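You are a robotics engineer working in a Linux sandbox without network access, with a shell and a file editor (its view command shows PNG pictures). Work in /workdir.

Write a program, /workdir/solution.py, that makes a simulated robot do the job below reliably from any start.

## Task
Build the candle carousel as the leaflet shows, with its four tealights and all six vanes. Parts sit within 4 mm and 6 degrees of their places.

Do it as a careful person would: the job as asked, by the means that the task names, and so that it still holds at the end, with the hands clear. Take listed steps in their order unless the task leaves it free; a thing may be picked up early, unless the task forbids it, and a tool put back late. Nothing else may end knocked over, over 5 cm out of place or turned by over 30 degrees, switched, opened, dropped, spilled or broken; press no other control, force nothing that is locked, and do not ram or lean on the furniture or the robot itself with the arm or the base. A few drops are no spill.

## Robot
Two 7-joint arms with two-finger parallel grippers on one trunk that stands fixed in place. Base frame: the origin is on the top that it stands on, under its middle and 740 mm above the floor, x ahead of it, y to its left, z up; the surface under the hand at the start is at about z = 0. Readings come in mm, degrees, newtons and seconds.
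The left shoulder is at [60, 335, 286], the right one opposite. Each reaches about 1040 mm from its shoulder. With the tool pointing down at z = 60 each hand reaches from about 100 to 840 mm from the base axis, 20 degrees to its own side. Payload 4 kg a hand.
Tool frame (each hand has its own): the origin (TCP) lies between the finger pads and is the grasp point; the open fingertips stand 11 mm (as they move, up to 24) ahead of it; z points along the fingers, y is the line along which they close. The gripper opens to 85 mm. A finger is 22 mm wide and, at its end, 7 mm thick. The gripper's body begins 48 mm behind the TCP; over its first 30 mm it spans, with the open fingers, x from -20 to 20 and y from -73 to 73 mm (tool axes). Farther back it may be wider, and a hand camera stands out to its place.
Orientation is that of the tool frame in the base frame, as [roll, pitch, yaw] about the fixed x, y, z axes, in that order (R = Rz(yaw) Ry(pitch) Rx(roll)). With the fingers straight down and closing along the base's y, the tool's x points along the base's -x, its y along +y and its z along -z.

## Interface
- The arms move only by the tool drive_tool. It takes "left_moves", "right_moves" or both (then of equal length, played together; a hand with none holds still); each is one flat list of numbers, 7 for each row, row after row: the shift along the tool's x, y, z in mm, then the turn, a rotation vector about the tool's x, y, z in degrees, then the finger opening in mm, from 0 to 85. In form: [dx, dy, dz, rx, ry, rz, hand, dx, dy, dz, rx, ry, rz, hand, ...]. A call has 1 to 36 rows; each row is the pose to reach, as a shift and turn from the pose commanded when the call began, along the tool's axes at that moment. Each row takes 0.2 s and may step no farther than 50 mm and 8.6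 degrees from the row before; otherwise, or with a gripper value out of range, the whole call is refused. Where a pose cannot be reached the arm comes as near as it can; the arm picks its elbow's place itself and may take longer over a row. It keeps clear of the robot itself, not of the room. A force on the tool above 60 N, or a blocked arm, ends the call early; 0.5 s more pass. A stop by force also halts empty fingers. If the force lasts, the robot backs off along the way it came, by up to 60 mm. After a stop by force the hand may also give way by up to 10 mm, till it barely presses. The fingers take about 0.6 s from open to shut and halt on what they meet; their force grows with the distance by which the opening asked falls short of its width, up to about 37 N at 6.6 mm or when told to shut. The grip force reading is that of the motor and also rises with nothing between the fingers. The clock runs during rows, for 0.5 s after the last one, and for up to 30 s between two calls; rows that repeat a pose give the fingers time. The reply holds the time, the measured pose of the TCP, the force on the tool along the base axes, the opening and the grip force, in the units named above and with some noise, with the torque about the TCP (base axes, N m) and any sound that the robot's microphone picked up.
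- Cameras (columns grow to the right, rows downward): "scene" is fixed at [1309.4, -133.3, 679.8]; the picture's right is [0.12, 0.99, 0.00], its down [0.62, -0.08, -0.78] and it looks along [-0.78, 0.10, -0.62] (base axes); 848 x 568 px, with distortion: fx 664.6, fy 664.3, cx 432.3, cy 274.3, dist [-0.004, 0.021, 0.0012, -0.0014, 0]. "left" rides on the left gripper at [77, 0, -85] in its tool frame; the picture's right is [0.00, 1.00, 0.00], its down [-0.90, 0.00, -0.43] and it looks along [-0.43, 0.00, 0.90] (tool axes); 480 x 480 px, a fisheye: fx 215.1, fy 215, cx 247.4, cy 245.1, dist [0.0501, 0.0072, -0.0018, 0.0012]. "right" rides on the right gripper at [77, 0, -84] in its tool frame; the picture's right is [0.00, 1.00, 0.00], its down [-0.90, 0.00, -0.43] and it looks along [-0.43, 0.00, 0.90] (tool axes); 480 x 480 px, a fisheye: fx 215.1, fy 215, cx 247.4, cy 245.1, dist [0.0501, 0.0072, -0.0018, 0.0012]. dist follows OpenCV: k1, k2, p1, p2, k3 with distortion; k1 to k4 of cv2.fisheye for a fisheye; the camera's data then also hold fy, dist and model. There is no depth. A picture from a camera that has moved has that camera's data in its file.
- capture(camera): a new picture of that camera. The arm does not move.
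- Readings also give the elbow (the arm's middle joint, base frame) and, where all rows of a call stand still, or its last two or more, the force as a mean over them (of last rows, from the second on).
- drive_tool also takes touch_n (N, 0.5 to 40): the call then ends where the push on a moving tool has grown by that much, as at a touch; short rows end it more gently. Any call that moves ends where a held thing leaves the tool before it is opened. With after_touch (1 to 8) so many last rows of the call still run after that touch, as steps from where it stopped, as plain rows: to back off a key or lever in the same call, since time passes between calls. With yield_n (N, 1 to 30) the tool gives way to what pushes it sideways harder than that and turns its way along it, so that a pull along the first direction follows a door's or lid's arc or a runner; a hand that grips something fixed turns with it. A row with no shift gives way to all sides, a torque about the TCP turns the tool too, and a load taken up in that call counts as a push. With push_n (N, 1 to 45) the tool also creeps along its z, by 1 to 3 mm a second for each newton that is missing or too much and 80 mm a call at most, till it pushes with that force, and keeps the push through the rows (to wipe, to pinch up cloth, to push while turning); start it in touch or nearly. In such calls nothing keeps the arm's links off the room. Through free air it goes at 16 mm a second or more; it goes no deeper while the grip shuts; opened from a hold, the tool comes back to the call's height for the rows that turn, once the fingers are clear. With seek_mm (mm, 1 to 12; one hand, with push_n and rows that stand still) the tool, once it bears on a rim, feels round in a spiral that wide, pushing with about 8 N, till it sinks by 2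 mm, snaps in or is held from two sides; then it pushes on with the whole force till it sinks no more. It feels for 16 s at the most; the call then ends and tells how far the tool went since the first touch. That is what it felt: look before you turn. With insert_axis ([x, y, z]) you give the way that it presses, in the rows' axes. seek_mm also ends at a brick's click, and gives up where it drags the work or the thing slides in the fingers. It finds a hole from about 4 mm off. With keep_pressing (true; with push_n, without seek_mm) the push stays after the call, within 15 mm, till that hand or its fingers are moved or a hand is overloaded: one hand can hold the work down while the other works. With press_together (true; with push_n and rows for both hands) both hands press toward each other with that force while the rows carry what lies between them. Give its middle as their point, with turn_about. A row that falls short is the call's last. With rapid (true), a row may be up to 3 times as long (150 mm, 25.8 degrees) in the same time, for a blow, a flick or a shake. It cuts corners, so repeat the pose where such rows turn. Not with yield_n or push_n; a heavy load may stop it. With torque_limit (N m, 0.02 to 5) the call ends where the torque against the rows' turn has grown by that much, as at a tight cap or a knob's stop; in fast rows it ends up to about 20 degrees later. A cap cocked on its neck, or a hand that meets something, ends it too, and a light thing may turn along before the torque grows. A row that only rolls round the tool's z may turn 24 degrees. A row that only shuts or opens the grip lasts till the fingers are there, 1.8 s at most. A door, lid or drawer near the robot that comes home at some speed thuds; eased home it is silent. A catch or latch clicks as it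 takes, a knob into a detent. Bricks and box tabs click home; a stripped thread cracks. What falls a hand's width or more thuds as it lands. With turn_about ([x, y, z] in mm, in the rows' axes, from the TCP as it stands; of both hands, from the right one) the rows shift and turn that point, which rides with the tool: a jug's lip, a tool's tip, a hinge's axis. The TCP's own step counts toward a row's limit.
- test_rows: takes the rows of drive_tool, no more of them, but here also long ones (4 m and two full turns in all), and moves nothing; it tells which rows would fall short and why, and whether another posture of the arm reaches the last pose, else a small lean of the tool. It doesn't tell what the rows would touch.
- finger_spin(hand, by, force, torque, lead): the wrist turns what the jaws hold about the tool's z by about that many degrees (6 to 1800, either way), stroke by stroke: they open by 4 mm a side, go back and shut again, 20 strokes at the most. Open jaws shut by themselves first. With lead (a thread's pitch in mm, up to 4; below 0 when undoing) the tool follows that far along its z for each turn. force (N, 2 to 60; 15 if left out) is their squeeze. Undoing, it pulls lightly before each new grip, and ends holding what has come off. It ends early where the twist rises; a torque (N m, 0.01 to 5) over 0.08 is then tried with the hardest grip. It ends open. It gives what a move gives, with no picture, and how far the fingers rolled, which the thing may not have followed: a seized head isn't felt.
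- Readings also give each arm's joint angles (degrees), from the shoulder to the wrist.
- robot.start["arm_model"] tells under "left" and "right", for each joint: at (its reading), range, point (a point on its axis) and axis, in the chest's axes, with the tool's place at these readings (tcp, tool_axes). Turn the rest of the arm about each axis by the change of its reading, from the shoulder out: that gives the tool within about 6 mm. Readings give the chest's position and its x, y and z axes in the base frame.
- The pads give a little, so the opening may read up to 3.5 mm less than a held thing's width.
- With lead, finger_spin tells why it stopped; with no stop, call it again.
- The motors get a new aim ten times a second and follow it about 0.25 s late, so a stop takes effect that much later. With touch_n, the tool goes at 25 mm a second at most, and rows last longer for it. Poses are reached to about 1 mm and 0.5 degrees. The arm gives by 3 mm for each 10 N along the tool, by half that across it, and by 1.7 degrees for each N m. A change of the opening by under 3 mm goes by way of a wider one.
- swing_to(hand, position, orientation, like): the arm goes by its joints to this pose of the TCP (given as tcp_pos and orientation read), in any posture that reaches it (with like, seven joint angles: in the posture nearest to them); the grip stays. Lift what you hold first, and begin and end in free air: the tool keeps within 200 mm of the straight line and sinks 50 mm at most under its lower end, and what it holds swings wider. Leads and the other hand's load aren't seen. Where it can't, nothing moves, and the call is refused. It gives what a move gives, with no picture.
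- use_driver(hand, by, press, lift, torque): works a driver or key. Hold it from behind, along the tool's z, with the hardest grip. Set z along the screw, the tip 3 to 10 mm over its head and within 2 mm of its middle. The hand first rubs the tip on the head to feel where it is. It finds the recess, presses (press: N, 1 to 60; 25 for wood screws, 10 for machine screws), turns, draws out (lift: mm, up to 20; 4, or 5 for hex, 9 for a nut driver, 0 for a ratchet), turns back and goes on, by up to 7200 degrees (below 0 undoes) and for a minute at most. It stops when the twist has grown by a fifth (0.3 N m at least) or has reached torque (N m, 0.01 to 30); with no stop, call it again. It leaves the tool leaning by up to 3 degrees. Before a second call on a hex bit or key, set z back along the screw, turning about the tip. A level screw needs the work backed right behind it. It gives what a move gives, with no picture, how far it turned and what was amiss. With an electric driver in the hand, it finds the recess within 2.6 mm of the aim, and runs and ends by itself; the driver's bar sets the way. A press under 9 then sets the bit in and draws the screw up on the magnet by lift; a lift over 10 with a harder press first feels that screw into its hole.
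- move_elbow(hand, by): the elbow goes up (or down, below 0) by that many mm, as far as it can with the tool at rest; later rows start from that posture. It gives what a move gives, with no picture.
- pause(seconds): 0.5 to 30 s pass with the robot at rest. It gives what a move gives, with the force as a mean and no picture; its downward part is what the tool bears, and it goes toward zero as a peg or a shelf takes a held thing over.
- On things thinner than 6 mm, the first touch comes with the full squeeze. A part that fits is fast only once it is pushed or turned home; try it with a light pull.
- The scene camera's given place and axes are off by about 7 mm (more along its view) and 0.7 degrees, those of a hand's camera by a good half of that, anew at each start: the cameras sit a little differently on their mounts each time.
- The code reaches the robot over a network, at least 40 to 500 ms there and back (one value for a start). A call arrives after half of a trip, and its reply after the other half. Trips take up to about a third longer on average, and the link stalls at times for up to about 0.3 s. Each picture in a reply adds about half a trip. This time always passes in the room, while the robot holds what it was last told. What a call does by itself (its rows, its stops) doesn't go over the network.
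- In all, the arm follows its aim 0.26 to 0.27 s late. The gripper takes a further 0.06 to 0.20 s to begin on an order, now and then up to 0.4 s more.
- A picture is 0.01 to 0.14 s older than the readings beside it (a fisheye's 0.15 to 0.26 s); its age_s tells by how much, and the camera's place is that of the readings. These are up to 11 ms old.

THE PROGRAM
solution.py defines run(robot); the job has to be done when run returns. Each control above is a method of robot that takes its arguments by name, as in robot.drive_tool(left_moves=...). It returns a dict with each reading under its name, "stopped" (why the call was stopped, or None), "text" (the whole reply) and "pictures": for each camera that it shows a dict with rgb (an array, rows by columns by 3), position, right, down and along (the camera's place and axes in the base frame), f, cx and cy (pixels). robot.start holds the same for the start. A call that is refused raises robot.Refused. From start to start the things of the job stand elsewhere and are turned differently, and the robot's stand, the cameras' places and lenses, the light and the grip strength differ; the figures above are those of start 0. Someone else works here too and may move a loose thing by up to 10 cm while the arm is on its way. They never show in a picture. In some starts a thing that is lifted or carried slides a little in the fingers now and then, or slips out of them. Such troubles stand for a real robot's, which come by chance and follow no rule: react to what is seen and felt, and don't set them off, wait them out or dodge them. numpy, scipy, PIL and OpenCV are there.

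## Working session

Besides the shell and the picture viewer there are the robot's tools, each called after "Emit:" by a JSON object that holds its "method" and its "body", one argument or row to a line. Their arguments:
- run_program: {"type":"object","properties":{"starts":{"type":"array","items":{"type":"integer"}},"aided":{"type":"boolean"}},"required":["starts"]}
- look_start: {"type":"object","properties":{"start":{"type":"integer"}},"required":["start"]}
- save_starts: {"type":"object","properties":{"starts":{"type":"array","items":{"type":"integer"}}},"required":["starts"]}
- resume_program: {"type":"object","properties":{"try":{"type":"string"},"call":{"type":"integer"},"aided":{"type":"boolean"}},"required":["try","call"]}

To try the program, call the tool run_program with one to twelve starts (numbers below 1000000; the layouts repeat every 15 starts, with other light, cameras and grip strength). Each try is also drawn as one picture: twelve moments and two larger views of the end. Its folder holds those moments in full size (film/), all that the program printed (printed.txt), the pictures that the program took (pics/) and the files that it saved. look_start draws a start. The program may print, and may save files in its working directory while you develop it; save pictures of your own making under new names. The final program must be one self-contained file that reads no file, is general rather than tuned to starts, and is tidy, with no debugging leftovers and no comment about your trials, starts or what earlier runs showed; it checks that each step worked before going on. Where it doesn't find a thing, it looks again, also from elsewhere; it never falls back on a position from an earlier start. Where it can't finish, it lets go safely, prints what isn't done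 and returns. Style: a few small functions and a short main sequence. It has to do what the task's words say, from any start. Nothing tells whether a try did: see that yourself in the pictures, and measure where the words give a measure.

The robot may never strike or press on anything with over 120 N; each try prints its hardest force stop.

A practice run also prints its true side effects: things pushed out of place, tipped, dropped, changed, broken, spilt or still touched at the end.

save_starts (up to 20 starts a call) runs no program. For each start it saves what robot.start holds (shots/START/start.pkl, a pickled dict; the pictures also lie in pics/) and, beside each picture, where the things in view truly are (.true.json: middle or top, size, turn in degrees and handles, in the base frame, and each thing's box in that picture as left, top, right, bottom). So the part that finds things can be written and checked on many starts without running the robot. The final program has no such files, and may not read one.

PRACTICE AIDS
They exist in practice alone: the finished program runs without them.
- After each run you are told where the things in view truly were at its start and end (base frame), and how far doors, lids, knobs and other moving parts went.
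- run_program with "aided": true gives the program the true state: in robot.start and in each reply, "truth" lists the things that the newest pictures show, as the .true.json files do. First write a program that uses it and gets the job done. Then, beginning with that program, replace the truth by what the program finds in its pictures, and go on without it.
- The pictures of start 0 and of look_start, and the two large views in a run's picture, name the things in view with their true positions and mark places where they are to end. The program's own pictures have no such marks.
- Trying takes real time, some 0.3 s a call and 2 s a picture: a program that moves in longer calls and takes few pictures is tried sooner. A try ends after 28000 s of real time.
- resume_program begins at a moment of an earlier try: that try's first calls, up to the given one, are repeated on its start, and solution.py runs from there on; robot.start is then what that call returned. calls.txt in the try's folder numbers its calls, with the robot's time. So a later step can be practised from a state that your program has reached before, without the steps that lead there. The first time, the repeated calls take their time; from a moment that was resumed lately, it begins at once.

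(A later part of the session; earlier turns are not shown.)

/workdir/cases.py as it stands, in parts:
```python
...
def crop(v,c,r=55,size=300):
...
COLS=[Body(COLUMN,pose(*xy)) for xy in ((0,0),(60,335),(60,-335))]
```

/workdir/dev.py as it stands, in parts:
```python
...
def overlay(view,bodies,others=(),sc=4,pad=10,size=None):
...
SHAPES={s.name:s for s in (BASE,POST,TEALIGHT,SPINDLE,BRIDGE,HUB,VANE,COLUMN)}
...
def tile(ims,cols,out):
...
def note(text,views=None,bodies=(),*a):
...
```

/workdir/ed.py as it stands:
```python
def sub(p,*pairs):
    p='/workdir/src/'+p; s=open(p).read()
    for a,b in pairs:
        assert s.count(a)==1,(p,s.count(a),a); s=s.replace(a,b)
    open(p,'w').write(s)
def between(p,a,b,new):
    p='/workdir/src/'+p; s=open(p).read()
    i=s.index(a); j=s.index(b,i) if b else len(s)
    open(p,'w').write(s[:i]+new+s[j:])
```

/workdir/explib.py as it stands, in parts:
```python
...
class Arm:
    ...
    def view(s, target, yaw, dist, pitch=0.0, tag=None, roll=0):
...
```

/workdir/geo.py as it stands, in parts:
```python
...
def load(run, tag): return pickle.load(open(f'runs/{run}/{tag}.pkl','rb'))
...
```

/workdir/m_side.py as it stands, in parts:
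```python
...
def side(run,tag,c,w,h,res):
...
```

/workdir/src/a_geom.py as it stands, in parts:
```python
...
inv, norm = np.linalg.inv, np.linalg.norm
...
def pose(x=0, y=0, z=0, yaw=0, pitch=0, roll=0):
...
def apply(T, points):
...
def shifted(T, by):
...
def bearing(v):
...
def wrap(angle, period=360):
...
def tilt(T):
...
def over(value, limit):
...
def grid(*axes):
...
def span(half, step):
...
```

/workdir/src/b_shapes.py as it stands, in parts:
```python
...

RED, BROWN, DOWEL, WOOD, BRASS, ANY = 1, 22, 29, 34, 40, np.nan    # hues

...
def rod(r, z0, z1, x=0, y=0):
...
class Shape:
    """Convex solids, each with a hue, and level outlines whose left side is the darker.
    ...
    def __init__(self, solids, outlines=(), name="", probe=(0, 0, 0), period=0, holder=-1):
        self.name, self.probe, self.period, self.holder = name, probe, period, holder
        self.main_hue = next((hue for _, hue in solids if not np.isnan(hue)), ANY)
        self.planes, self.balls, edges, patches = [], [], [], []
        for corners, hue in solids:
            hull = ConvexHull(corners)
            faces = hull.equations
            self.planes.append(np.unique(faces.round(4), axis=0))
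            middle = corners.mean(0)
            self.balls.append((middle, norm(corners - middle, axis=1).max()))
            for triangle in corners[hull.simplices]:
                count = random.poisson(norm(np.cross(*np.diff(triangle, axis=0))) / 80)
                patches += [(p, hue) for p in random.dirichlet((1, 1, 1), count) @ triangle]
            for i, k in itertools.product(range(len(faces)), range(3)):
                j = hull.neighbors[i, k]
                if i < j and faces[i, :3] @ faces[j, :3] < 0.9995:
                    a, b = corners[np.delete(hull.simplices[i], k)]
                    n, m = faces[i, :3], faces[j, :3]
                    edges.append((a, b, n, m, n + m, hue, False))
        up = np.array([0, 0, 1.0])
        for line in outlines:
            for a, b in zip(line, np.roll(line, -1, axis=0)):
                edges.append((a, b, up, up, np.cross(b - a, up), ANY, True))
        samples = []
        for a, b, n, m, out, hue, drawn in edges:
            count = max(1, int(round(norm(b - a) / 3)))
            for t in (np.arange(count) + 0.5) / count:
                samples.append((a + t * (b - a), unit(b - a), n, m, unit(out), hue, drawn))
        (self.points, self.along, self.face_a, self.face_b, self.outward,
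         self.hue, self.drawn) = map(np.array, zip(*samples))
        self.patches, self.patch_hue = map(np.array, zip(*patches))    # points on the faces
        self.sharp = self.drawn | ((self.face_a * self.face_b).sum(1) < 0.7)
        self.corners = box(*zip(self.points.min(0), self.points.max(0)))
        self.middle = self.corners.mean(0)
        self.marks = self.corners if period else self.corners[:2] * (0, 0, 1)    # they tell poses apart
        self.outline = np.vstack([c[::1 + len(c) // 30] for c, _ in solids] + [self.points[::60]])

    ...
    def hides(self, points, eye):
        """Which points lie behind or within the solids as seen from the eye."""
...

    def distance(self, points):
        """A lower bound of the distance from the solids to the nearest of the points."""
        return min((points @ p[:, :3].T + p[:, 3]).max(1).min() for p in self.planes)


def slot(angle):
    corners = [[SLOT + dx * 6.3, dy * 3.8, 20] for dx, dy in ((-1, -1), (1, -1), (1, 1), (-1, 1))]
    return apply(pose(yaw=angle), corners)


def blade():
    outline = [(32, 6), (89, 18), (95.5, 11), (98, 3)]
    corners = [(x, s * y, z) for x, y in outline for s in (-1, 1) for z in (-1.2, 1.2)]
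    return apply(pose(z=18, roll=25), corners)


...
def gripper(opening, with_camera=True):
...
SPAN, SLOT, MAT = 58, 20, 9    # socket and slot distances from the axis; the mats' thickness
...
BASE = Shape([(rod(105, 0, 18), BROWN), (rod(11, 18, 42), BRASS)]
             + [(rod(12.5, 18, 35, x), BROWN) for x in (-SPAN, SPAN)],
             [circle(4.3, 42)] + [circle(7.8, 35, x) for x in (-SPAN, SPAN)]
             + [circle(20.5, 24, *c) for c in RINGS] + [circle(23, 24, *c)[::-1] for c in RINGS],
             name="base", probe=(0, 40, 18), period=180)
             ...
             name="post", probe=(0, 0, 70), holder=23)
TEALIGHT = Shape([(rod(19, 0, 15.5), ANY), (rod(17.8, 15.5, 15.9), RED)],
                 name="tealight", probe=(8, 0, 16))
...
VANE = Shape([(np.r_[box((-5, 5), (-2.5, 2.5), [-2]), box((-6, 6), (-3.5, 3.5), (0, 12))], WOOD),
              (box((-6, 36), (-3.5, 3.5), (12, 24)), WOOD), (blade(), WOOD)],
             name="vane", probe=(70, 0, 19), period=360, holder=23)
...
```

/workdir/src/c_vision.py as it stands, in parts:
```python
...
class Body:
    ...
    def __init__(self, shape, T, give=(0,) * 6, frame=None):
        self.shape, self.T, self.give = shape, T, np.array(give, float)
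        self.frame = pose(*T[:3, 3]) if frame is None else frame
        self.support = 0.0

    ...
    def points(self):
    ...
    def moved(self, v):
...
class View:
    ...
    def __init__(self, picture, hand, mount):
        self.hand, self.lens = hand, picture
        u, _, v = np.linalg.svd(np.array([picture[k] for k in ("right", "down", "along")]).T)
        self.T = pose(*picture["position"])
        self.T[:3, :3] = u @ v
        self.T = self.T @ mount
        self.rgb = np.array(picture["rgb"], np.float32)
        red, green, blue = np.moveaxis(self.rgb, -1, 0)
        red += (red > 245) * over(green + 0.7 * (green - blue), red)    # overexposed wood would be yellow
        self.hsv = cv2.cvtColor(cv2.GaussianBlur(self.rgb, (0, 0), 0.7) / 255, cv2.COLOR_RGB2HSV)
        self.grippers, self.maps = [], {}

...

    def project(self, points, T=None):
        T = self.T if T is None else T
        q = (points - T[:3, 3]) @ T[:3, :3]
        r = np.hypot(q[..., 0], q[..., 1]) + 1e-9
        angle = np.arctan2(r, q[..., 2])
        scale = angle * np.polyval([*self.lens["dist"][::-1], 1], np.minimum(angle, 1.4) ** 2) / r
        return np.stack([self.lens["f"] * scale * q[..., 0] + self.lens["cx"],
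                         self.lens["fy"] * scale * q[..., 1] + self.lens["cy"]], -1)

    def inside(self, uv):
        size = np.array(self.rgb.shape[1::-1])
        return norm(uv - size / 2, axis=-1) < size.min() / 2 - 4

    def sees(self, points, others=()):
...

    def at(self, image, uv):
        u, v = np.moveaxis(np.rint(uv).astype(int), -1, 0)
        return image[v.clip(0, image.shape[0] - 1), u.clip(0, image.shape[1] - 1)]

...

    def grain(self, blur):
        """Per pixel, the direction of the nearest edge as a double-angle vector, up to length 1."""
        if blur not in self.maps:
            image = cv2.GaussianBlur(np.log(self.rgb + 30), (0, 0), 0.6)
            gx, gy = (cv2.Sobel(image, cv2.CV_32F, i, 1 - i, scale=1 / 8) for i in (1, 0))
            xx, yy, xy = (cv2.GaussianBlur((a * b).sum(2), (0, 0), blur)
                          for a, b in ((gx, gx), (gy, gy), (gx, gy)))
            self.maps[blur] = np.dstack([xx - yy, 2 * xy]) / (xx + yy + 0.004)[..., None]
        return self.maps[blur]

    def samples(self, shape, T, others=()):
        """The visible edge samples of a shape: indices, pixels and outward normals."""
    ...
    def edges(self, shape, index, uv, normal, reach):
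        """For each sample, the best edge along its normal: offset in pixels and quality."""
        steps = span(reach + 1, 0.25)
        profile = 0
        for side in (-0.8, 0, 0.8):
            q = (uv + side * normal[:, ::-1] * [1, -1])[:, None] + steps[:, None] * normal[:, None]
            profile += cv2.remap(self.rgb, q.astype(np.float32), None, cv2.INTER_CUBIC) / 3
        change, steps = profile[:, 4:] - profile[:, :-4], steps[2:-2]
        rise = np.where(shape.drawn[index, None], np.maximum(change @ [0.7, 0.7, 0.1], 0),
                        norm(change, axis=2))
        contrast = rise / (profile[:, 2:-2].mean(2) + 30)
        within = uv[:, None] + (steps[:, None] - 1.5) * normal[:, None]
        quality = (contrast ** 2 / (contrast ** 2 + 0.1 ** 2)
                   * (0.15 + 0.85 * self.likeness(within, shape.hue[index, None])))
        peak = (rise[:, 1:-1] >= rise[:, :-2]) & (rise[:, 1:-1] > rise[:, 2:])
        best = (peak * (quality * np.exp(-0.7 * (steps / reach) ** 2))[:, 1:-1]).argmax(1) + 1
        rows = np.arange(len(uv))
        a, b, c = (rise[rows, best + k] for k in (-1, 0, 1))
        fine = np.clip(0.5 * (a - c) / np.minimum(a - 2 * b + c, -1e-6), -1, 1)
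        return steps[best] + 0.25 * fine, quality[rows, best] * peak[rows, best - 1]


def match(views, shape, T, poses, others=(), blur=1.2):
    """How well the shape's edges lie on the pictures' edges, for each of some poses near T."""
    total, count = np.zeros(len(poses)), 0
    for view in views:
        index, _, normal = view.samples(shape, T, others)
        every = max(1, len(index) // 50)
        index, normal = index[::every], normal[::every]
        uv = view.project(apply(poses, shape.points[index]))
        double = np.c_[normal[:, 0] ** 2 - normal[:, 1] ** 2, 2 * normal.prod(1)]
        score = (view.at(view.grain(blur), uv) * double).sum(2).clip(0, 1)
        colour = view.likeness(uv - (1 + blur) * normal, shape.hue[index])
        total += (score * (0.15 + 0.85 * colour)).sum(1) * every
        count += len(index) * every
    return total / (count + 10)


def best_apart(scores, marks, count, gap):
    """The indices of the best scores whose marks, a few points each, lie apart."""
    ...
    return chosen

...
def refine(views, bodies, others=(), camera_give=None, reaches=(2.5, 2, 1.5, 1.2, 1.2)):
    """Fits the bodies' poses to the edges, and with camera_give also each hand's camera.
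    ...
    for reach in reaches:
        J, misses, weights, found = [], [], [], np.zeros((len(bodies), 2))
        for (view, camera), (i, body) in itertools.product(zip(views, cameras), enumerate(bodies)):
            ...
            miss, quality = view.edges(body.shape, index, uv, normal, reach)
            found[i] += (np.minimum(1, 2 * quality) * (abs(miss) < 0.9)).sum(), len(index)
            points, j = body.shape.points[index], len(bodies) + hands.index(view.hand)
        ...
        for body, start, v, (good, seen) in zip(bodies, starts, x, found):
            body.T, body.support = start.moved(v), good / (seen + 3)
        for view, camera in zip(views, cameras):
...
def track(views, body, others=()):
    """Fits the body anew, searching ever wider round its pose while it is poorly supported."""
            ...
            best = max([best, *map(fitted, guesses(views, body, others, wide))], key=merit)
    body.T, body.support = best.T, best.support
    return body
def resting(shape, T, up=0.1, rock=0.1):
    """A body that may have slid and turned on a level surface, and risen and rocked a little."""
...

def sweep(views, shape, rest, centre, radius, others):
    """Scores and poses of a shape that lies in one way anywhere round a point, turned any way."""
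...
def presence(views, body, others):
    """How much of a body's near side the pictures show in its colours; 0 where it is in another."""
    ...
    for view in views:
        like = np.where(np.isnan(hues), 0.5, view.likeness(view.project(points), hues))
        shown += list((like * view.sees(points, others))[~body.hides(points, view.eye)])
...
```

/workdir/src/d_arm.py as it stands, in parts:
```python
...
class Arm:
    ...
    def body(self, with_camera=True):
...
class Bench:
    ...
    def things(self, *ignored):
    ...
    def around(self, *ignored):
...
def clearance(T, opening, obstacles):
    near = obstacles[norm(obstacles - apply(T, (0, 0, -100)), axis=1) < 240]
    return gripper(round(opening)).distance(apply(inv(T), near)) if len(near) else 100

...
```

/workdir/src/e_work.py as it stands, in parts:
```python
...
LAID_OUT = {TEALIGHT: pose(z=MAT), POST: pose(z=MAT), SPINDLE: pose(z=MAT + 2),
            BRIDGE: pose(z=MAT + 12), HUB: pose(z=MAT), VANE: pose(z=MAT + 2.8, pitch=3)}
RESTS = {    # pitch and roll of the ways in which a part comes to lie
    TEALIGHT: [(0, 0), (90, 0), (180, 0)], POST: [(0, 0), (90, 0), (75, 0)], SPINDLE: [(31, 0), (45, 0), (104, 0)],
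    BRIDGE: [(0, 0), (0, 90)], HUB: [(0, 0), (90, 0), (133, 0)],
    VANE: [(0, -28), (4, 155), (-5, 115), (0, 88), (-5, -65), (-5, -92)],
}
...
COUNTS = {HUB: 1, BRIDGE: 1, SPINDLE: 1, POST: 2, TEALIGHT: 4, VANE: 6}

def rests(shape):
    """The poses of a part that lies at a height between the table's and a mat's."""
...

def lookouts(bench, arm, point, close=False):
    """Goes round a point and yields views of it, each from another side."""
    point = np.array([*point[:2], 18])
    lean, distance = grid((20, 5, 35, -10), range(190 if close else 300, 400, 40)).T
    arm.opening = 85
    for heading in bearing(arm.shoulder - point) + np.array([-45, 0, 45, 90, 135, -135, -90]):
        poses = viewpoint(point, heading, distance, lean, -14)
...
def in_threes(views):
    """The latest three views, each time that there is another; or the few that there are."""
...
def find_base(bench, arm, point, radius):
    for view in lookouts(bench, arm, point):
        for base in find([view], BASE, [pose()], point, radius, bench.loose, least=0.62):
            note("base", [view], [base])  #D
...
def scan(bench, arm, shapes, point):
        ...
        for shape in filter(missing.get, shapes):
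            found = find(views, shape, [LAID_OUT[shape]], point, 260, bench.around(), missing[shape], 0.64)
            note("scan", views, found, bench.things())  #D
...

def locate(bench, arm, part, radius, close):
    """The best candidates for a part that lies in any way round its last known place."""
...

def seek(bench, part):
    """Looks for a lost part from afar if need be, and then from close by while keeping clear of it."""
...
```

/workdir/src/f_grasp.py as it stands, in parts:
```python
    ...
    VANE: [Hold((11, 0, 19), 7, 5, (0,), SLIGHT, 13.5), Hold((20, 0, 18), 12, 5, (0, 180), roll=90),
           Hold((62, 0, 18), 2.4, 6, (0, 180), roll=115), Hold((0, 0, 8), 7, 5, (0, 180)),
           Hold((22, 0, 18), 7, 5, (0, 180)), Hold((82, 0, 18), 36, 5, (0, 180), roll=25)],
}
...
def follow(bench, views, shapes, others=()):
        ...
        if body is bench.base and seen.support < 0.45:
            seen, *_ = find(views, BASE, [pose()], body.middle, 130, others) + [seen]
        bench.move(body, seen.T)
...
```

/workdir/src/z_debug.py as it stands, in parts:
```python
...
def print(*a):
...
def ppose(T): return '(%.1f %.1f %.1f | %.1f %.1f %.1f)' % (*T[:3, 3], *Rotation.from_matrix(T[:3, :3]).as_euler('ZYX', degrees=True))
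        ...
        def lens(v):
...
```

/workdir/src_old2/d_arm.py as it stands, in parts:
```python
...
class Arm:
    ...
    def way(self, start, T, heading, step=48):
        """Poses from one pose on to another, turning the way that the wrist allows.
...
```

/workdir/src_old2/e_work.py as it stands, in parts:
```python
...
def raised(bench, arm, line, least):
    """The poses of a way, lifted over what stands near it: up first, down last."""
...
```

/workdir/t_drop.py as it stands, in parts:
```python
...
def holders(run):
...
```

View /workdir/v/a.png

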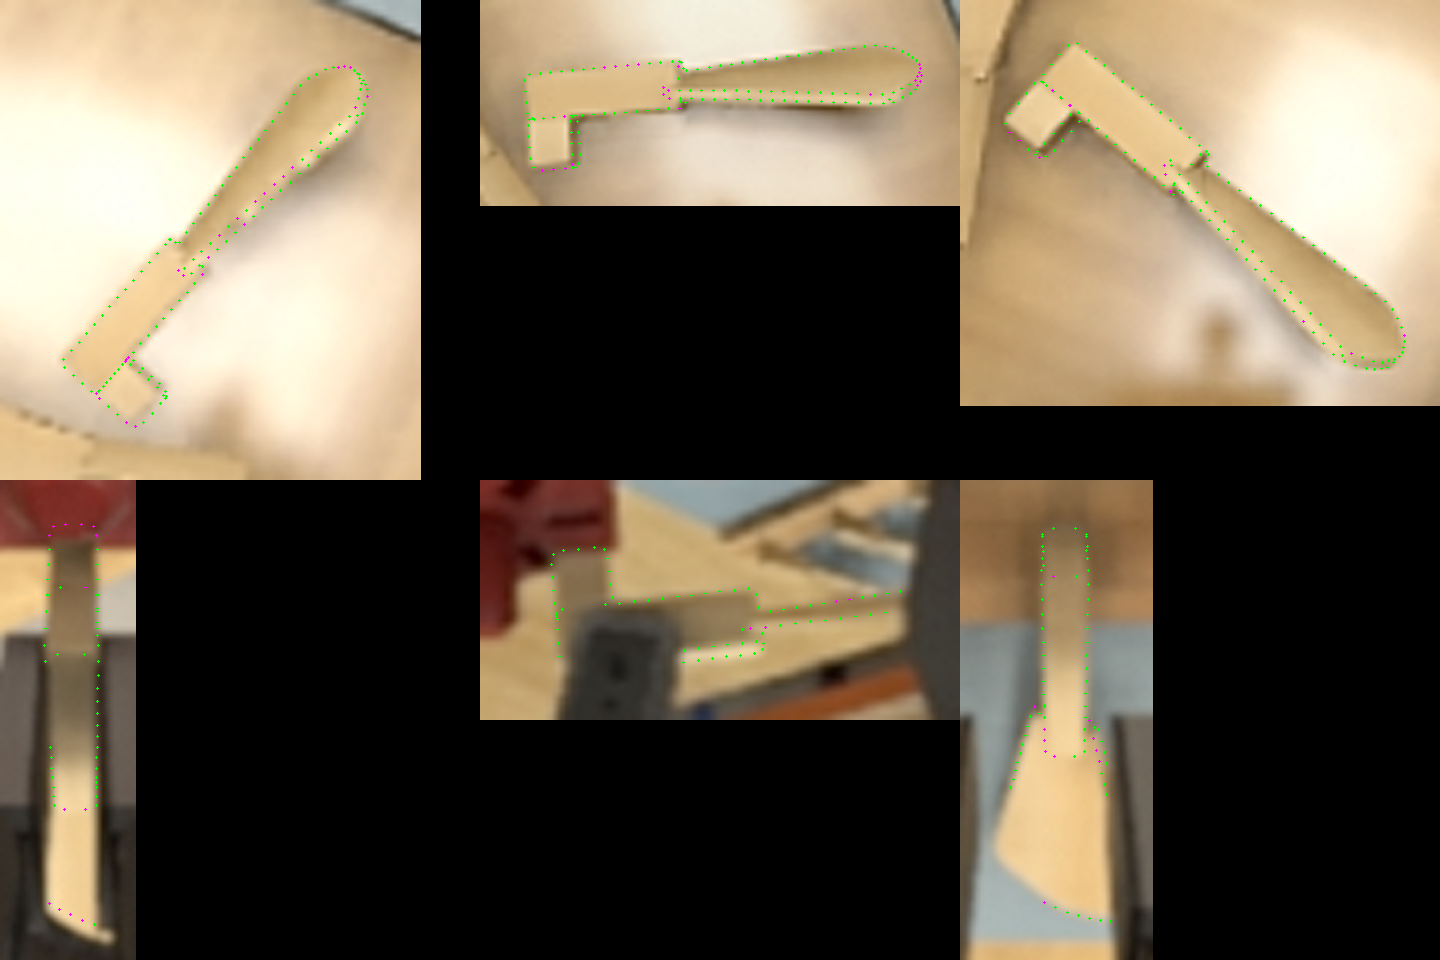

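```bash
cd /workdir && cp -r src src_v19 && cat > e1.py <<'E'
from ed import *
sub('b_shapes.py',
 ("RED, BROWN, DOWEL, WOOD, BRASS, ANY = 1, 22, 29, 34, 40, np.nan    # hues",
  "RED, BROWN, DOWEL, WOOD, BRASS, METAL, ANY = range(7)    # colours\nHUES = (1, 22, 29, 34, 40)    # of the first five"),
 ("self.main_hue = next((hue for _, hue in solids if not np.isnan(hue)), ANY)","self.main_hue = next((hue for _, hue in solids if hue < METAL), ANY)"),
 ("edges.append((a, b, n, m, n + m, hue, False))","edges.append((a, b, n, m, n + m, ANY if hue == METAL else hue, False))"),
 ("pose(z=18, roll=25)","pose(z=18, roll=27)"),
 ("TEALIGHT = Shape([(rod(19, 0, 15.5), ANY),","TEALIGHT = Shape([(rod(19, 0, 15.5), METAL),"),
)
sub('c_vision.py',
 ("""        self.hsv = cv2.cvtColor(cv2.GaussianBlur(self.rgb, (0, 0), 0.7) / 255, cv2.COLOR_RGB2HSV)
""","""        h, s, _ = cv2.split(cv2.cvtColor(cv2.GaussianBlur(self.rgb, (0, 0), 0.7) / 255, cv2.COLOR_RGB2HSV))
        self.colours = np.dstack([np.exp(-(wrap(h - hue) / 13) ** 2) * np.clip(s / 0.12 - 1, 0, 1) for hue in HUES]
                                 + [np.clip(2.2 - s / 0.15, 0, 1), np.ones_like(s)])
"""))
between('c_vision.py',"    def at(self, image, uv):","    def grain(",'''    def at(self, image, uv, channel=slice(None)):
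        u, v = np.moveaxis(np.rint(uv).astype(int), -1, 0)
        return image[v.clip(0, image.shape[0] - 1), u.clip(0, image.shape[1] - 1), channel]

    def likeness(self, uv, hue):
        """How well the pixels match a colour, from 0 to 1."""
        return self.at(self.colours, uv, hue)

''')
sub('c_vision.py',("np.where(np.isnan(hues), 0.5, view.likeness(view.project(points), hues))","np.where(hues == ANY, 0.5, view.likeness(view.project(points), hues))"))
sub('f_grasp.py',("roll=115","roll=117"),("roll=25)","roll=27)"))
E
python3 e1.py && cat > evalset.py <<'E'
# the saved searches, each with the part that truly lay there
from t_drop import *
import re
def build():
    out=[]
    for f in sorted(glob.glob('runs/01[5-9]_*/log.txt')+glob.glob('runs/0[2-9]*/log.txt')):
        run=f.split('/')[1];seen=set()
        for m in re.finditer(r'## locate \[n(\d+)\]',open(f).read()):
            n=int(m[1]);d=pickle.load(open('runs/%s/n%03d.pkl'%(run,n),'rb'))
            if not d['truth'] or len(d['views'])<2: continue
            mids=[apply(T,SHAPES[k].middle) for k,T in d['others']]
            eye=np.mean([v[2][:3,3] for v in d['views']],0)
            for t in d['truth']:
                name=t['name'].split()[1];c=np.array(t['centre'])
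                if name=='base' or c[2]>100 or c[2]<0 or any(norm(x-c)<9 for x in mids) or norm((c-eye)[:2])>(170 if eye[2]>270 else 70): continue
                if name=='tealight' and c[2]==28: continue
                key=(name,tuple((c[:2]/25).round()),t['tilt']//10,eye[2]>270)
                if key not in seen: seen.add(key);out.append((run,n,name,c,t['yaw'],t['tilt'],eye[2]>270))
    return out
if __name__=='__main__':
    E=build();pickle.dump(E,open('evalset.pkl','wb'))
    for i,e in enumerate(E): print(i,e[0][:3]+e[0][9:],e[1],e[2],e[3].astype(int),'t%d'%e[5],'far' if e[6] else 'near',end=' ; ')
E
python3 evalset.py
```

```text
0 01514 37 bridge [264  57  13] t6 far ; 1 01514 38 bridge [264  57  13] t6 near ; 2 01514 59 bridge [263  54  12] t14 far ; 3 01514 60 bridge [263  54  12] t14 near ; 4 0159 17 tealight [555  47  32] t13 far ; 5 0159 21 tealight [557  44  31] t11 near ; 6 0159 22 tealight [ 497 -169    8] t0 far ; 7 0159 23 tealight [ 497 -169    8] t0 near ; 8 0159 25 tealight [ 483 -151    8] t0 far ; 9 0159 26 tealight [ 483 -151    8] t0 near ; 10 01610 17 tealight [ 636 -200   17] t0 far ; 11 01610 18 tealight [ 636 -200   17] t0 near ; 12 01610 42 vane [ 693 -135   12] t28 far ; 13 01613 29 spindle [294 175  84] t30 far ; 14 01613 30 spindle [294 175  84] t30 near ; 15 01613 39 hub [405 164  28] t10 far ; 16 01613 40 hub [405 164  28] t10 near ; 17 01613 48 vane [671 -86  11] t32 far ; 18 01614 23 post [286 145  81] t0 far ; 19 01614 29 post [312 250  32] t77 far ; 20 01614 32 post [666 -62  72] t0 far ; 21 01614 33 vane [ 812 -252   22] t4 near ; 22 01614 33 vane [ 776 -280   22] t4 near ; 23 01614 34 post [666 -62  72] t0 near ; 24 01614 42 bridge [485 125  35] t78 far ; 25 0162 11 tealight [637 -75   8] t0 far ; 26 0162 12 tealight [637 -75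   8] t0 near ; 27 0162 17 tealight [ 715 -175   17] t0 far ; 28 0162 18 tealight [ 715 -175   17] t0 near ; 29 0162 26 tealight [ 597 -116    8] t0 far ; 30 0162 27 tealight [ 597 -116    8] t0 near ; 31 0162 49 vane [ 866 -164   11] t115 far ; 32 0163 30 spindle [257  82  84] t30 far ; 33 0163 32 spindle [337  85  73] t43 far ; 34 0163 33 spindle [337  85  73] t43 near ; 35 0165 17 tealight [ 643 -253   17] t0 far ; 36 0165 18 tealight [ 643 -253   17] t0 near ; 37 0165 32 spindle [216 139  84] t30 far ; 38 0165 38 bridge [416 110   6] t0 far ; 39 0165 39 bridge [416 110   6] t0 near ; 40 0167 26 post [281 226  16] t90 far ; 41 0168 26 post [298 131  81] t0 far ; 42 0168 35 bridge [ 406 -106   18] t9 far ; 43 0168 36 bridge [ 406 -106   18] t9 near ; 44 0168 45 vane [653 -53  19] t87 far ; 45 018109 36 hub [685 -27  23] t0 far ; 46 018109 83 tealight [681 -33   8] t0 far ; 47 018111 18 tealight [ 698 -185   17] t0 far ; 48 018111 19 tealight [ 698 -185   17] t0 near ; 49 018116 41 vane [471 -53  30] t132 far ; 50 019100 11 tealight [ 744 -141   17] t0 far ; 51 019100 12 tealight [ 744 -141   17] t0 near ; 52 019100 49 vane [565 -34  10] t132 far ; 53 019100 56 vane [ 604 -103   11] t90 far ; 54 019100 57 vane [ 604 -103   11] t90 near ; 55 019100 59 vane [647 -16   7] t36 far ; 56 019100 66 vane [550 -28  10] t132 far ; 57 019100 84 vane [ 700 -281   22] t42 far ; 58 019100 85 vane [ 700 -281   22] t42 near ; 59 019101 20 tealight [ 587 -237   17] t0 far ; 60 019101 21 tealight [ 587 -237   17] t0 near ; 61 019101 23 tealight [684 -30  19] t90 near ; 62 019101 25 tealight [684 -30  19] t90 far ; 63 019101 63 hub [466 117  35] t23 far ; 64 019101 64 hub [466 117  35] t23 near ; 65 019101 76 vane [ 645 -135    7] t36 far ; 66 019101 79 vane [ 645 -135    7] t36 near ; 67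 019102 11 tealight [ 734 -137   17] t0 far ; 68 019102 12 tealight [ 734 -137   17] t0 near ; 69 019105 14 tealight [ 598 -154    8] t0 far ; 70 019105 15 tealight [ 598 -154    8] t0 near ; 71 019105 35 bridge [326 107  15] t180 far ; 72 019105 36 bridge [326 107  15] t180 near ; 73 019105 48 vane [ 520 -130    7] t36 far ; 74 019105 49 vane [ 520 -130    7] t36 near ; 75 019105 55 vane [ 550 -181    7] t36 near ; 76 019105 61 vane [592 -93   7] t36 far ; 77 019107 29 spindle [298 159  84] t30 far ; 78 019107 45 vane [ 695 -254   26] t64 far ; 79 019107 51 vane [ 695 -254   26] t64 near ; 
```

```bash
cd /workdir && cat > e1.py <<'E'
from ed import *
sub('b_shapes.py',
 ("        self.sharp = self.drawn","        self.sides = np.c_[np.ones(len(samples)), over(self.outward, 0.3), over(-self.outward, 0.3)]\n        self.sharp = self.drawn"))
between('c_vision.py',"    def project(self","    def inside(",'''    def project(self, points, T=None):
        T = (self.T if T is None else T).astype(points.dtype)
        x, y, z = np.tensordot(T[:3, :3].T, points - T[:3, 3], (1, -1))
        r = np.sqrt(x * x + y * y) + 1e-9
        angle = np.arctan2(r, z)
        square, (k1, k2, k3, k4) = np.minimum(angle, 1.4) ** 2, map(float, self.lens["dist"])
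        scale = angle / r * (1 + square * (k1 + square * (k2 + square * (k3 + square * k4))))
        return np.stack([self.lens["f"] * scale * x + self.lens["cx"],
                         self.lens["fy"] * scale * y + self.lens["cy"]], -1)

''')
between('c_vision.py',"def match(","def best_apart",'''def all_round(found, seen):
    """Shares of a shape's edges that were found: of all of them, and on its weakest side."""
    share = found[..., :1] / (seen[0] + 3)
    return share[..., 0], ((found + 0.05 * seen[0] * share) / (1.05 * seen[0] - seen[0] + seen + 1e-9)).min(-1)


def match(views, shape, T, poses, others=(), blur=1.2):
    """How well the shape's edges lie on the pictures' edges, for each of some poses near T."""
    found, seen = np.zeros((len(poses), 7)), np.zeros(7)
    for view in views:
        index, _, normal = view.samples(shape, T, others)
        every = max(1, len(index) // 50)
        index, normal = index[::every], np.float32(normal[::every])
        uv = view.project(apply(np.float32(poses), np.float32(shape.points[index])))
        grain = view.at(view.grain(blur), uv)
        score = grain[..., 0] * (normal[:, 0] ** 2 - normal[:, 1] ** 2) + grain[..., 1] * 2 * normal.prod(1)
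        colour = view.likeness(uv - (1 + blur) * normal, shape.hue[index])
        found += (over(score, 0) * (0.15 + 0.85 * colour)) @ shape.sides[index] * every
        seen += shape.sides[index].sum(0) * every
    a, b = all_round(found, seen)
    return (1 - MIX[0]) * a + MIX[0] * b


MIX = [0.5, 0.004, 0.1]


''')
sub('c_vision.py',("(xx + yy + 0.004)","(xx + yy + MIX[1])"),("contrast ** 2 + 0.1 ** 2","contrast ** 2 + MIX[2] ** 2"),
 ("np.zeros((len(bodies), 2))","np.zeros((len(bodies), 2, 7))"),
 ("found[i] += (np.minimum(1, 2 * quality) * (abs(miss) < 0.9)).sum(), len(index)","found[i] += [np.minimum(1, 2 * quality) * (abs(miss) < 0.9), np.ones(len(miss))] @ body.shape.sides[index]"),
 ("body.T, body.support = start.moved(v), good / (seen + 3)","body.T, (body.support, body.weakest) = start.moved(v), all_round(good, seen)"),
 ("    body.T, body.support = best.T, best.support","    body.T, body.support, body.weakest = best.T, best.support, best.weakest"),
 ("self.support = 0.0","self.support = self.weakest = 0.0"))
sub('e_work.py',("VANE: [(0, -28), (4, 155), (-5, 115), (0, 88), (-5, -65), (-5, -92)]","VANE: [(10, -34), (0, 133), (-8, 90), (-8, -90), (0, 172), (0, -62), (0, 55), (0, -135)]"))
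E
python3 e1.py && cat > t5.py <<'E'
from t_drop import *
E=pickle.load(open('evalset.pkl','rb'))
def is_true(b,c,yaw,t,tol=9):
    if norm((b.middle-c)[:2])>tol: return False
    return b.shape is not VANE or abs(wrap(bearing(b.T[:3,0])-yaw))<10
if __name__=='__main__':
  for k in map(int,sys.argv[1:]):
    run,n,name,c,yaw,t,far=E[k];sh=SHAPES[name];print(k,name,'t%d'%t,end=': ')
    for mix in ((0,.004),(.5,.004),(1,.004),(.5,.0015),(1,.0015)):
        MIX[:2]=mix;d=load(run,n);others=d['others']+COLS+holders(run);views=d['views'];t0=time.time()
        R=min([LAID_OUT[sh],*rests(sh)],key=lambda R:abs(tilt(R)-t)+.1*(R[2,1]>0))
        scores,poses=map(np.concatenate,zip(*sweep(views,sh,R,c+[40,-40,0],160,others)))
        idx=best_apart(scores,apply(poses,sh.marks),120,10);B=[resting(sh,poses[i]) for i in idx]
        s=np.array([scores[i]*presence(views,b,others)**.5 for i,b in zip(idx,B)]);tr=np.array([is_true(b,c,yaw,t) for b in B])
        print('r%s %.2f/%.2f'%((s[~tr]>s[tr].max()).sum() if tr.any() else '-',s[tr].max(initial=0),s[~tr].max()),end=' | ')
    print('%.1fs'%(time.time()-t0),flush=True)
E
(python3 t5.py 12 17 31 44 49 52 53 > o1.txt & python3 t5.py 55 56 57 65 73 76 78 > o2.txt; wait); cat o1.txt o2.txt
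```

```text
12 vane t28: r0 0.44/0.30 | r0 0.41/0.23 | r0 0.38/0.19 | r0 0.49/0.31 | r0 0.45/0.24 | 5.2s
17 vane t32: r0 0.49/0.35 | r0 0.43/0.28 | r0 0.38/0.23 | r0 0.52/0.35 | r0 0.46/0.29 | 6.5s
31 vane t115: r0 0.46/0.43 | r0 0.39/0.34 | r0 0.33/0.27 | r0 0.46/0.40 | r0 0.41/0.30 | 8.0s
44 vane t87: r12 0.00/0.40 | r14 0.00/0.31 | r18 0.00/0.22 | r26 0.00/0.36 | r27 0.00/0.31 | 11.0s
49 vane t132: r0 0.54/0.42 | r0 0.49/0.33 | r0 0.45/0.25 | r0 0.51/0.35 | r0 0.46/0.27 | 10.3s
52 vane t132: r0 0.45/0.36 | r0 0.39/0.26 | r0 0.33/0.22 | r0 0.47/0.33 | r0 0.39/0.28 | 10.0s
53 vane t90: r0 0.42/0.40 | r0 0.35/0.32 | r0 0.29/0.26 | r0 0.43/0.38 | r0 0.36/0.33 | 8.1s
55 vane t36: r4 0.38/0.45 | r2 0.33/0.38 | r2 0.27/0.32 | r1 0.41/0.45 | r1 0.35/0.39 | 6.5s
56 vane t132: r0 0.50/0.43 | r0 0.43/0.37 | r0 0.36/0.30 | r0 0.50/0.44 | r0 0.42/0.37 | 9.3s
57 vane t42: r0 0.46/0.31 | r0 0.36/0.25 | r0 0.23/0.15 | r0 0.41/0.31 | r29 0.00/0.23 | 5.4s
65 vane t36: r- 0.00/0.16 | r- 0.00/0.22 | r1 0.21/0.22 | r0 0.34/0.28 | r0 0.30/0.26 | 5.4s
73 vane t36: r2 0.43/0.45 | r1 0.37/0.38 | r1 0.30/0.32 | r0 0.46/0.43 | r0 0.39/0.36 | 8.4s
76 vane t36: r3 0.35/0.40 | r3 0.29/0.33 | r2 0.24/0.31 | r1 0.38/0.40 | r2 0.32/0.39 | 8.2s
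78 vane t64: r1 0.00/0.08 | r1 0.00/0.07 | r1 0.00/0.05 | r1 0.00/0.08 | r0 0.00/0.00 | 11.0s
```

```bash
cd /workdir && grep -n "MIX" src/*.py | head; env | grep -i thread; cat > t6.py <<'E'
from t5 import *
import cProfile,pstats
MIX[:2]=.5,.0015
for k in (44,78,65):
    run,n,name,c,yaw,t,far=E[k];d=load(run,n);others=d['others']+COLS+holders(run);views=d['views'];sh=VANE
    R=min([LAID_OUT[sh],*rests(sh)],key=lambda R:abs(tilt(R)-t)+.1*(R[2,1]>0))
    p=cProfile.Profile();p.enable()
    scores,poses=map(np.concatenate,zip(*sweep(views,sh,R,c+[40,-40,0],160,others)));p.disable()
    for i in best_apart(scores,apply(poses,sh.marks),120,10):
        b=resting(sh,poses[i])
        if is_true(b,c,yaw,t):
            P=apply(b.T,sh.patches)
            print(k,'%.2f'%scores[i],ppose(b.T),'pres',presence(views,b,[]).round(2),[(o.shape.name,norm(b.middle-o.middle).round(),o.distance(P).round()) for o in others if o.distance(P)<0]);break
pstats.Stats(p).sort_stats('tottime').print_stats(8)
tile([crop(v,E[k][3],60,240) for k in (44,57,49,31) for v in load(*E[k][:2])['views']][:12],6,'v/a.png')
E
python3 t6.py | cut -c1-170 | grep -v "^$"
```

```text
src/c_vision.py:83:            self.maps[blur] = np.dstack([xx - yy, 2 * xy]) / (xx + yy + MIX[1])[..., None]
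src/c_vision.py:114:        quality = (contrast ** 2 / (contrast ** 2 + MIX[2] ** 2)
src/c_vision.py:144:    return (1 - MIX[0]) * a + MIX[0] * b
src/c_vision.py:147:MIX = [0.5, 0.004, 0.1]
44 0.39 (606.29 -61.89 8.80 | -5.0 -8.0 -90.0) pres 0.94 [('base', np.float64(140.0), np.float64(-9.0))]
78 0.44 (654.59 -233.86 7.65 | -40.0 0.0 -62.0) pres 0.77 [('', np.float64(35.0), np.float64(-2.0)), ('', np.float64(14.0), np.float64(-7.0))]
65 0.34 (685.74 -120.09 8.83 | -170.0 10.0 -34.0) pres 0.97 []
         2235340 function calls in 5.250 seconds
   Ordered by: internal time
   List reduced from 172 to 8 due to restriction <8>
   ncalls  tottime  percall  cumtime  percall filename:lineno(function)
     4323    0.962    0.000    1.290    0.000 /workdir/src/c_vision.py:68(at)
     6486    0.584    0.000    1.110    0.000 /workdir/src/b_shapes.py:72(hides)
     8646    0.499    0.000    0.837    0.000 /workdir/src/c_vision.py:50(project)
    23774    0.460    0.000    0.514    0.000 /workdir/src/a_geom.py:46(apply)
     2880    0.336    0.000    0.471    0.000 /workdir/src/a_geom.py:31(pose)
    45644    0.244    0.000    0.244    0.000 {method 'reduce' of 'numpy.ufunc' objects}
      720    0.229    0.000    4.673    0.006 /workdir/src/c_vision.py:130(match)
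```

View /workdir/v/a.png

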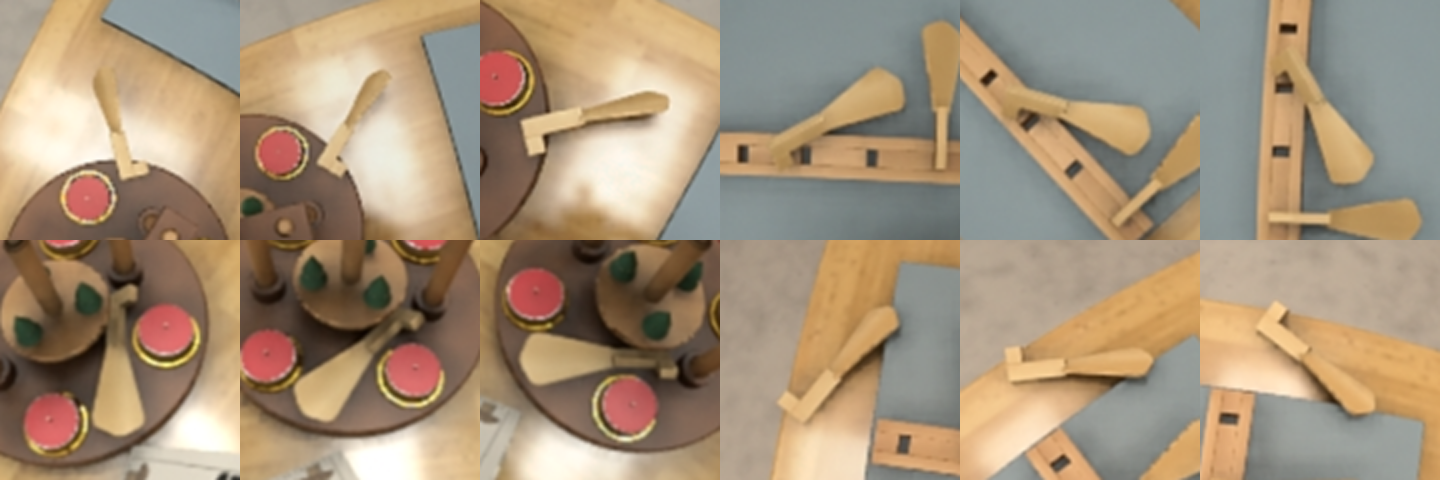

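```bash
cd /workdir && cat > e1.py <<'E'
from ed import *
between('b_shapes.py',"    def distance(self, points):","def slot(",'''    def gaps(self, points):
        """A lower bound of each point's distance from the solids."""
        return np.min([(points @ p[:, :3].T + p[:, 3]).max(1) for p in self.planes], axis=0)


''')
sub('c_vision.py',("""    def distance(self, points):
        return self.shape.distance(apply(inv(self.T), points))""","""    def gaps(self, points):
        return self.shape.gaps(apply(inv(self.T), points))"""))
sub('d_arm.py',("gripper(round(opening)).distance(apply(inv(T), near)) if","gripper(round(opening)).gaps(apply(inv(T), near)).min() if"),)
between('c_vision.py',"def all_round(","def match(",'''def shares(found, seen):
    """The share of a shape's edges that was found, and its mean with that on the weakest side."""
    share = found[..., 0] / (seen[0] + 3)
    prior = 0.05 * seen[0] + 1
    return share, (share + ((found + prior * share[..., None]) / (seen + prior)).min(-1)) / 2


''')
between('c_vision.py',"    a, b = all_round(found, seen)","def best_apart",'''    return shares(found, seen)[1]


MIX = [0.5, 0.0015, 0.1]


''')
sub('c_vision.py',("(body.support, body.weakest) = start.moved(v), all_round(good, seen)","(body.support, body.all_round) = start.moved(v), shares(good, seen)"),
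 ("body.T, body.support, body.weakest = best.T, best.support, best.weakest","body.T, body.support, body.all_round = best.T, best.support, best.all_round"),
 ("self.weakest = 0.0","self.all_round = 0.0"))
between('c_vision.py',"def sweep(",None,'''def sweep(views, shape, rest, spots):
    """Scores and poses of a shape that lies in one way with its probe over any spot, turned any way."""
    probe = apply(rest, shape.probe)
    spots = spots + [0, 0, probe[2]]
    hue = shape.main_hue if tilt(rest) < 45 else ANY
    spots = spots[np.max([v.likeness(v.project(spots), hue) * v.sees(spots) for v in views], axis=0) > 0.4]
    _, cells = np.unique((spots - spots.min(0, initial=2000))[:, :2] // 120, axis=0, return_inverse=True)
    period = shape.period if abs(rest[2, 2]) > 0.99 else 360
    for cell in np.unique(cells):
        group = pose(*spots[cells == cell].T)
        for turned in pose(yaw=range(0, period or 1, 5)) @ pose(*-probe) @ rest:
            scores = match(views, shape, group.mean(0) @ turned, group @ turned, blur=1.8)
            best = np.argsort(-scores)[:12 if period else 60]
            yield scores[best], group[best] @ turned


def presence(views, body, others):
    """How much of a body's near side the pictures show in its colours; 0 where it is another part."""
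    points, hues = apply(body.T, body.shape.patches), body.shape.patch_hue
    if any((other.gaps(points) < 4).mean() > 0.4 for other in others if other.shape in COUNTS):
        return 0
    shown = []
    for view in views:
        like = np.where(hues == ANY, 0.5, view.likeness(view.project(points), hues))
        shown += list((like * view.sees(points + (0, 0, 10), others))[~body.hides(points, view.eye)])
    return np.mean(shown)


def find(views, shape, rests, spots, others=(), count=1, least=0.5, **give):
    """Up to count bodies of a shape that lie over some of the spots, the surest first."""
    @functools.cache
    def merit(body):
        return body.all_round * min(1, presence(views, body, others) / 0.72) ** 0.5

    likely, kept = [], []
    for swept in filter(None, (list(sweep(views, shape, rest, spots)) for rest in rests)):
        scores, poses = map(np.concatenate, zip(*swept))
        rough = {resting(shape, poses[i], **give): scores[i]
                 for i in best_apart(scores, apply(poses, shape.marks), 8 * count + 80 // len(rests), 10)}
        ranked = sorted(rough, key=lambda body: -rough[body] * presence(views, body, others) ** 0.5)
        likely += ranked[:3 * count + 20 // len(rests)]
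    for body in likely:
        refine(views, [body], others)
    likely = sorted(likely, key=merit, reverse=True)[:2 * count + 6]
    found = [track(views, resting(shape, body.T, **give), others) for body in likely]
    for body in sorted(found, key=merit, reverse=True):
        body.merit = merit(body)  #D
        if merit(body) >= least and presence(views, body, kept):
            kept.append(body)
    return kept[:count]


def spots_round(point, radius, levels=(0,)):
    spots = grid(span(radius, 4), span(radius, 4), levels)
    return spots[norm(spots[:, :2], axis=1) <= radius] + [*point[:2], 0]


''')
between('e_work.py',"def rests(","def lookouts",'''def rests(shape, tips=(0,)):
    """The poses of a part that lies on the table, or leans with one end on something."""
    poses = [pose(pitch=pitch + tip, roll=roll) for pitch, roll in RESTS[shape] for tip in tips]
    return [shifted(T, (0, 0, -apply(T, shape.points)[:, 2].min())) for T in poses]


''')
sub('e_work.py',("grid((20, 5, 35, -10), range(190 if close else 300, 400, 40)).T","(grid((35, -10, 20, 5), range(190, 400, 40)) if close else grid((20, 5, 35, -10), (300, 340, 380))).T"),
 ("np.array([-45, 0, 45, 90, 135, -135, -90])","np.array([-60, 0, 60, 120, -120, 180])"),
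 ("[pose()], point, radius, bench.loose, least=0.62)","[pose()], spots_round(point, radius), bench.loose, least=0.52)"),
 ("[LAID_OUT[shape]], point, 260, bench.around(), missing[shape], 0.64)","[LAID_OUT[shape]], spots_round(point, 260), bench.around(), missing[shape], 0.6)"),
 ("VANE: [(10, -34), (0, 133), (-8, 90), (-8, -90), (0, 172), (0, -62), (0, 55), (0, -135)]","VANE: [(10, -34), (0, 133), (-8, 90), (-8, -90), (3, 0), (0, 172), (0, -62), (0, 55), (0, -135)]"))
between('e_work.py',"def locate(","def seek",'''def candidates(views, shape, point, radius, others, close):
    """Bodies of a shape that lie in any way round a point; from close by, also leaning or raised."""
    if close:
        spots = spots_round(point, radius + norm((shape.probe - shape.middle)[:2]), (0, MAT, 18, 27))
        return find(views, shape, rests(shape, (0, -14, 14)), spots, others, 1, 0.55, up=2, rock=3)
    spots = spots_round(point, radius, [MAT / 2])
    for base in (b for b in others if b.shape is BASE):
        spots[norm((spots - base.middle)[:, :2], axis=1) < 105, 2] = 20
    return find(views, shape, rests(shape), spots, others, 2, 0.42, up=2, rock=3)


def locate(bench, arm, part, radius, close):
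    for views in itertools.islice(in_threes(lookouts(bench, arm, part.middle, close)), 2):
        found = candidates(views, part.shape, part.middle, radius, bench.around(part), close)
        note("locate", views, found, bench.things(part))  #D
        yield from found


''')
sub('f_grasp.py',("[pose()], body.middle, 130, others)","[pose()], spots_round(body.middle, 130), others)"))
E
python3 e1.py && cat > t7.py <<'E'
from t5 import *
F=find
def find2(v,s,r,sp,o,count,least,**k): return F(v,s,r,sp,o,3,0.25,**k)
import dev; dev.find=find2
MIX[2]=float(os.environ.get('C',0.1)) if (os:=__import__('os')) else 0
for k in map(int,sys.argv[1:]):
    run,n,name,c,yaw,t,far=E[k];sh=SHAPES[name];d=load(run,n);others=d['others']+COLS+holders(run);views=d['views'];t0=time.time()
    close=not far or os.environ.get('NEAR')
    fs=candidates(views,sh,c+([10,-10,0] if close else [40,-40,0]),35 if close else 160,others,close)
    print(k,name,'t%d'%t,'far' if far else 'near',' '.join('%.2f%s'%(b.merit,'(dz%d t%d)'%((b.middle-c)[2],tilt(b.T)) if is_true(b,c,yaw,t,12) else 'X') for b in fs),'%.0fs'%(time.time()-t0),flush=True)
E
export OMP_NUM_THREADS=1 OPENBLAS_NUM_THREADS=1
(python3 t7.py 12 17 31 44 49 52 53 54 58 66 > o1.txt 2>&1 & python3 t7.py 55 56 57 65 73 76 78 74 75 79 > o2.txt 2>&1; wait); cat o1.txt o2.txt
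```

```text
Still running in the background as job /tmp/bash_jobs.1000/f8c3fd9b3568 (pid 2923).
```

```bash
cd /workdir && cat o1.txt o2.txt; top -bn1 | head -12
```

```text
12 vane t28 far 0.82(dz-2 t28) 0.66X 0.60X 56s
17 vane t32 far 0.85(dz-2 t30) 0.80X 0.77X 57s
31 vane t115 far 0.80X 0.78(dz-1 t124) 0.53X 63s
44 vane t87 far 0.80X 0.69X 0.66X 61s
49 vane t132 far 0.89(dz0 t131) 0.63(dz1 t53) 64s
52 vane t132 far 0.85(dz5 t135) 62s
53 vane t90 far 0.80(dz1 t87) 0.78X 0.76X 51s
54 vane t90 near 0.84(dz-1 t86) 0.64(dz18 t87) 0.55X 84s
58 vane t42 near 0.79(dz-1 t38) 0.64(dz-1 t143) 0.62X 70s
55 vane t36 far 0.83(dz-2 t35) 0.82X 0.76X 57s
56 vane t132 far 0.87X 0.84(dz1 t138) 62s
57 vane t42 far 0.76(dz-10 t32) 0.69X 0.68X 57s
65 vane t36 far 0.58X 0.55X 0.44X 61s
73 vane t36 far 0.82(dz0 t32) 0.61X 0.59X 64s
76 vane t36 far 0.72X 0.67X 0.62(dz0 t33) 61s
78 vane t64 far 0.78X 0.71X 0.65X 52s
74 vane t36 near 0.81(dz-2 t33) 87s
75 vane t36 near 0.74(dz-1 t33) 80s
top - 15:01:05 up  2:47,  0 users,  load average: 2.00, 1.78, 1.22
Tasks: 86 total, 3 running, 83 sleep, 0 d-sleep, 0 stopped, 0 zombie
%Cpu(s):100.0 us,  0.0 sy,  0.0 ni,  0.0 id,  0.0 wa,  0.0 hi,  0.0 si,  0.0 st 
MiB Mem :   3984.8 total,   3340.8 free,    589.1 used,    283.3 buff/cache     
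MiB Swap:      0.0 total,      0.0 free,      0.0 used.   3395.7 avail Mem 

  PID USER      PR  NI    VIRT    RES    SHR S  %CPU  %MEM     TIME+ COMMAND
 2929 agent     20   0  556400 181572  49944 R 101.7   4.4   9:48.11 python3.13
 2930 agent     20   0  570580 195960  49988 R 101.7   4.8   9:47.50 python3.13
    1 root      10 -10   65776  13520  10188 S   0.0   0.3   0:34.97 process_a+
    2 root      20   0       0      0      0 S   0.0   0.0   0:00.00 kthreadd
    3 root      20   0       0      0      0 S   0.0   0.0   0:00.00 pool_work+
```

```bash
cd /workdir && sleep 60; tail -n2 o1.txt o2.txt; cat > t7.py <<'E'
from t5 import *
import os
F=find
def find2(v,s,r,sp,o,count,least,**k): return F(v,s,r,sp,o,3,0.25,**k)
import dev; dev.find=find2
MIX[2]=float(os.environ.get('C',0.1))
ims=[]
for k in map(int,sys.argv[2:]):
    run,n,name,c,yaw,t,far=E[k];sh=SHAPES[name];d=load(run,n);others=d['others']+COLS+holders(run);views=d['views'];t0=time.time()
    close=not far or os.environ.get('NEAR')
    fs=candidates(views,sh,c+([10,-10,0] if close else [40,-40,0]),35 if close else int(os.environ.get('R',160)),others,close)
    def tag(b):
        if is_true(b,c,yaw,t,12): return '(dz%d t%d)'%((b.middle-c)[2],tilt(b.T))
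        return 'o' if any(is_true(b,np.array(x['centre']),x['yaw'],0,12) for x in d['truth'] if x['name'].endswith(name)) else 'X'
    print(k,name,'t%d'%t,'far' if far else 'near',' '.join('%.2f%s'%(b.merit,tag(b)) for b in fs),'%.0fs'%(time.time()-t0),flush=True)
    ims+=[overlay(views[0],[b],others,size=240,pad=25) for b in fs]+[np.zeros((240,240,3),np.uint8)]*(3-len(fs))
tile(ims,6,'v/%s.png'%sys.argv[1])
E
export OMP_NUM_THREADS=1 OPENBLAS_NUM_THREADS=1
(C=0.06 python3 t7.py a 44 65 76 > o1.txt 2>&1 & C=0.06 python3 t7.py b 78 17 31 > o2.txt 2>&1; wait); cat o1.txt o2.txt; python3 -c "
import cv2,numpy as np
a,b=cv2.imread('v/a.png'),cv2.imread('v/b.png');w=min(a.shape[1],b.shape[1]);cv2.imwrite('v/a.png',np.vstack([a[:,:w],b[:,:w]]))"
```

```text
==> o1.txt <==
58 vane t42 near 0.79(dz-1 t38) 0.64(dz-1 t143) 0.62X 70s
66 vane t36 near 0.62(dz-2 t39) 77s

==> o2.txt <==
75 vane t36 near 0.74(dz-1 t33) 80s
79 vane t64 near 0.68(dz0 t62) 0.65X 0.64X 77s
44 vane t87 far 0.82(dz-4 t82) 0.81X 0.78X 51s
65 vane t36 far 0.60X 0.57X 0.55X 51s
76 vane t36 far 0.73(dz0 t33) 0.73X 0.72X 51s
78 vane t64 far 0.75X 0.74X 0.70X 50s
17 vane t32 far 0.90(dz-2 t30) 0.71X 0.69X 52s
31 vane t115 far 0.83(dz0 t124) 0.72X 0.63X 53s
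```

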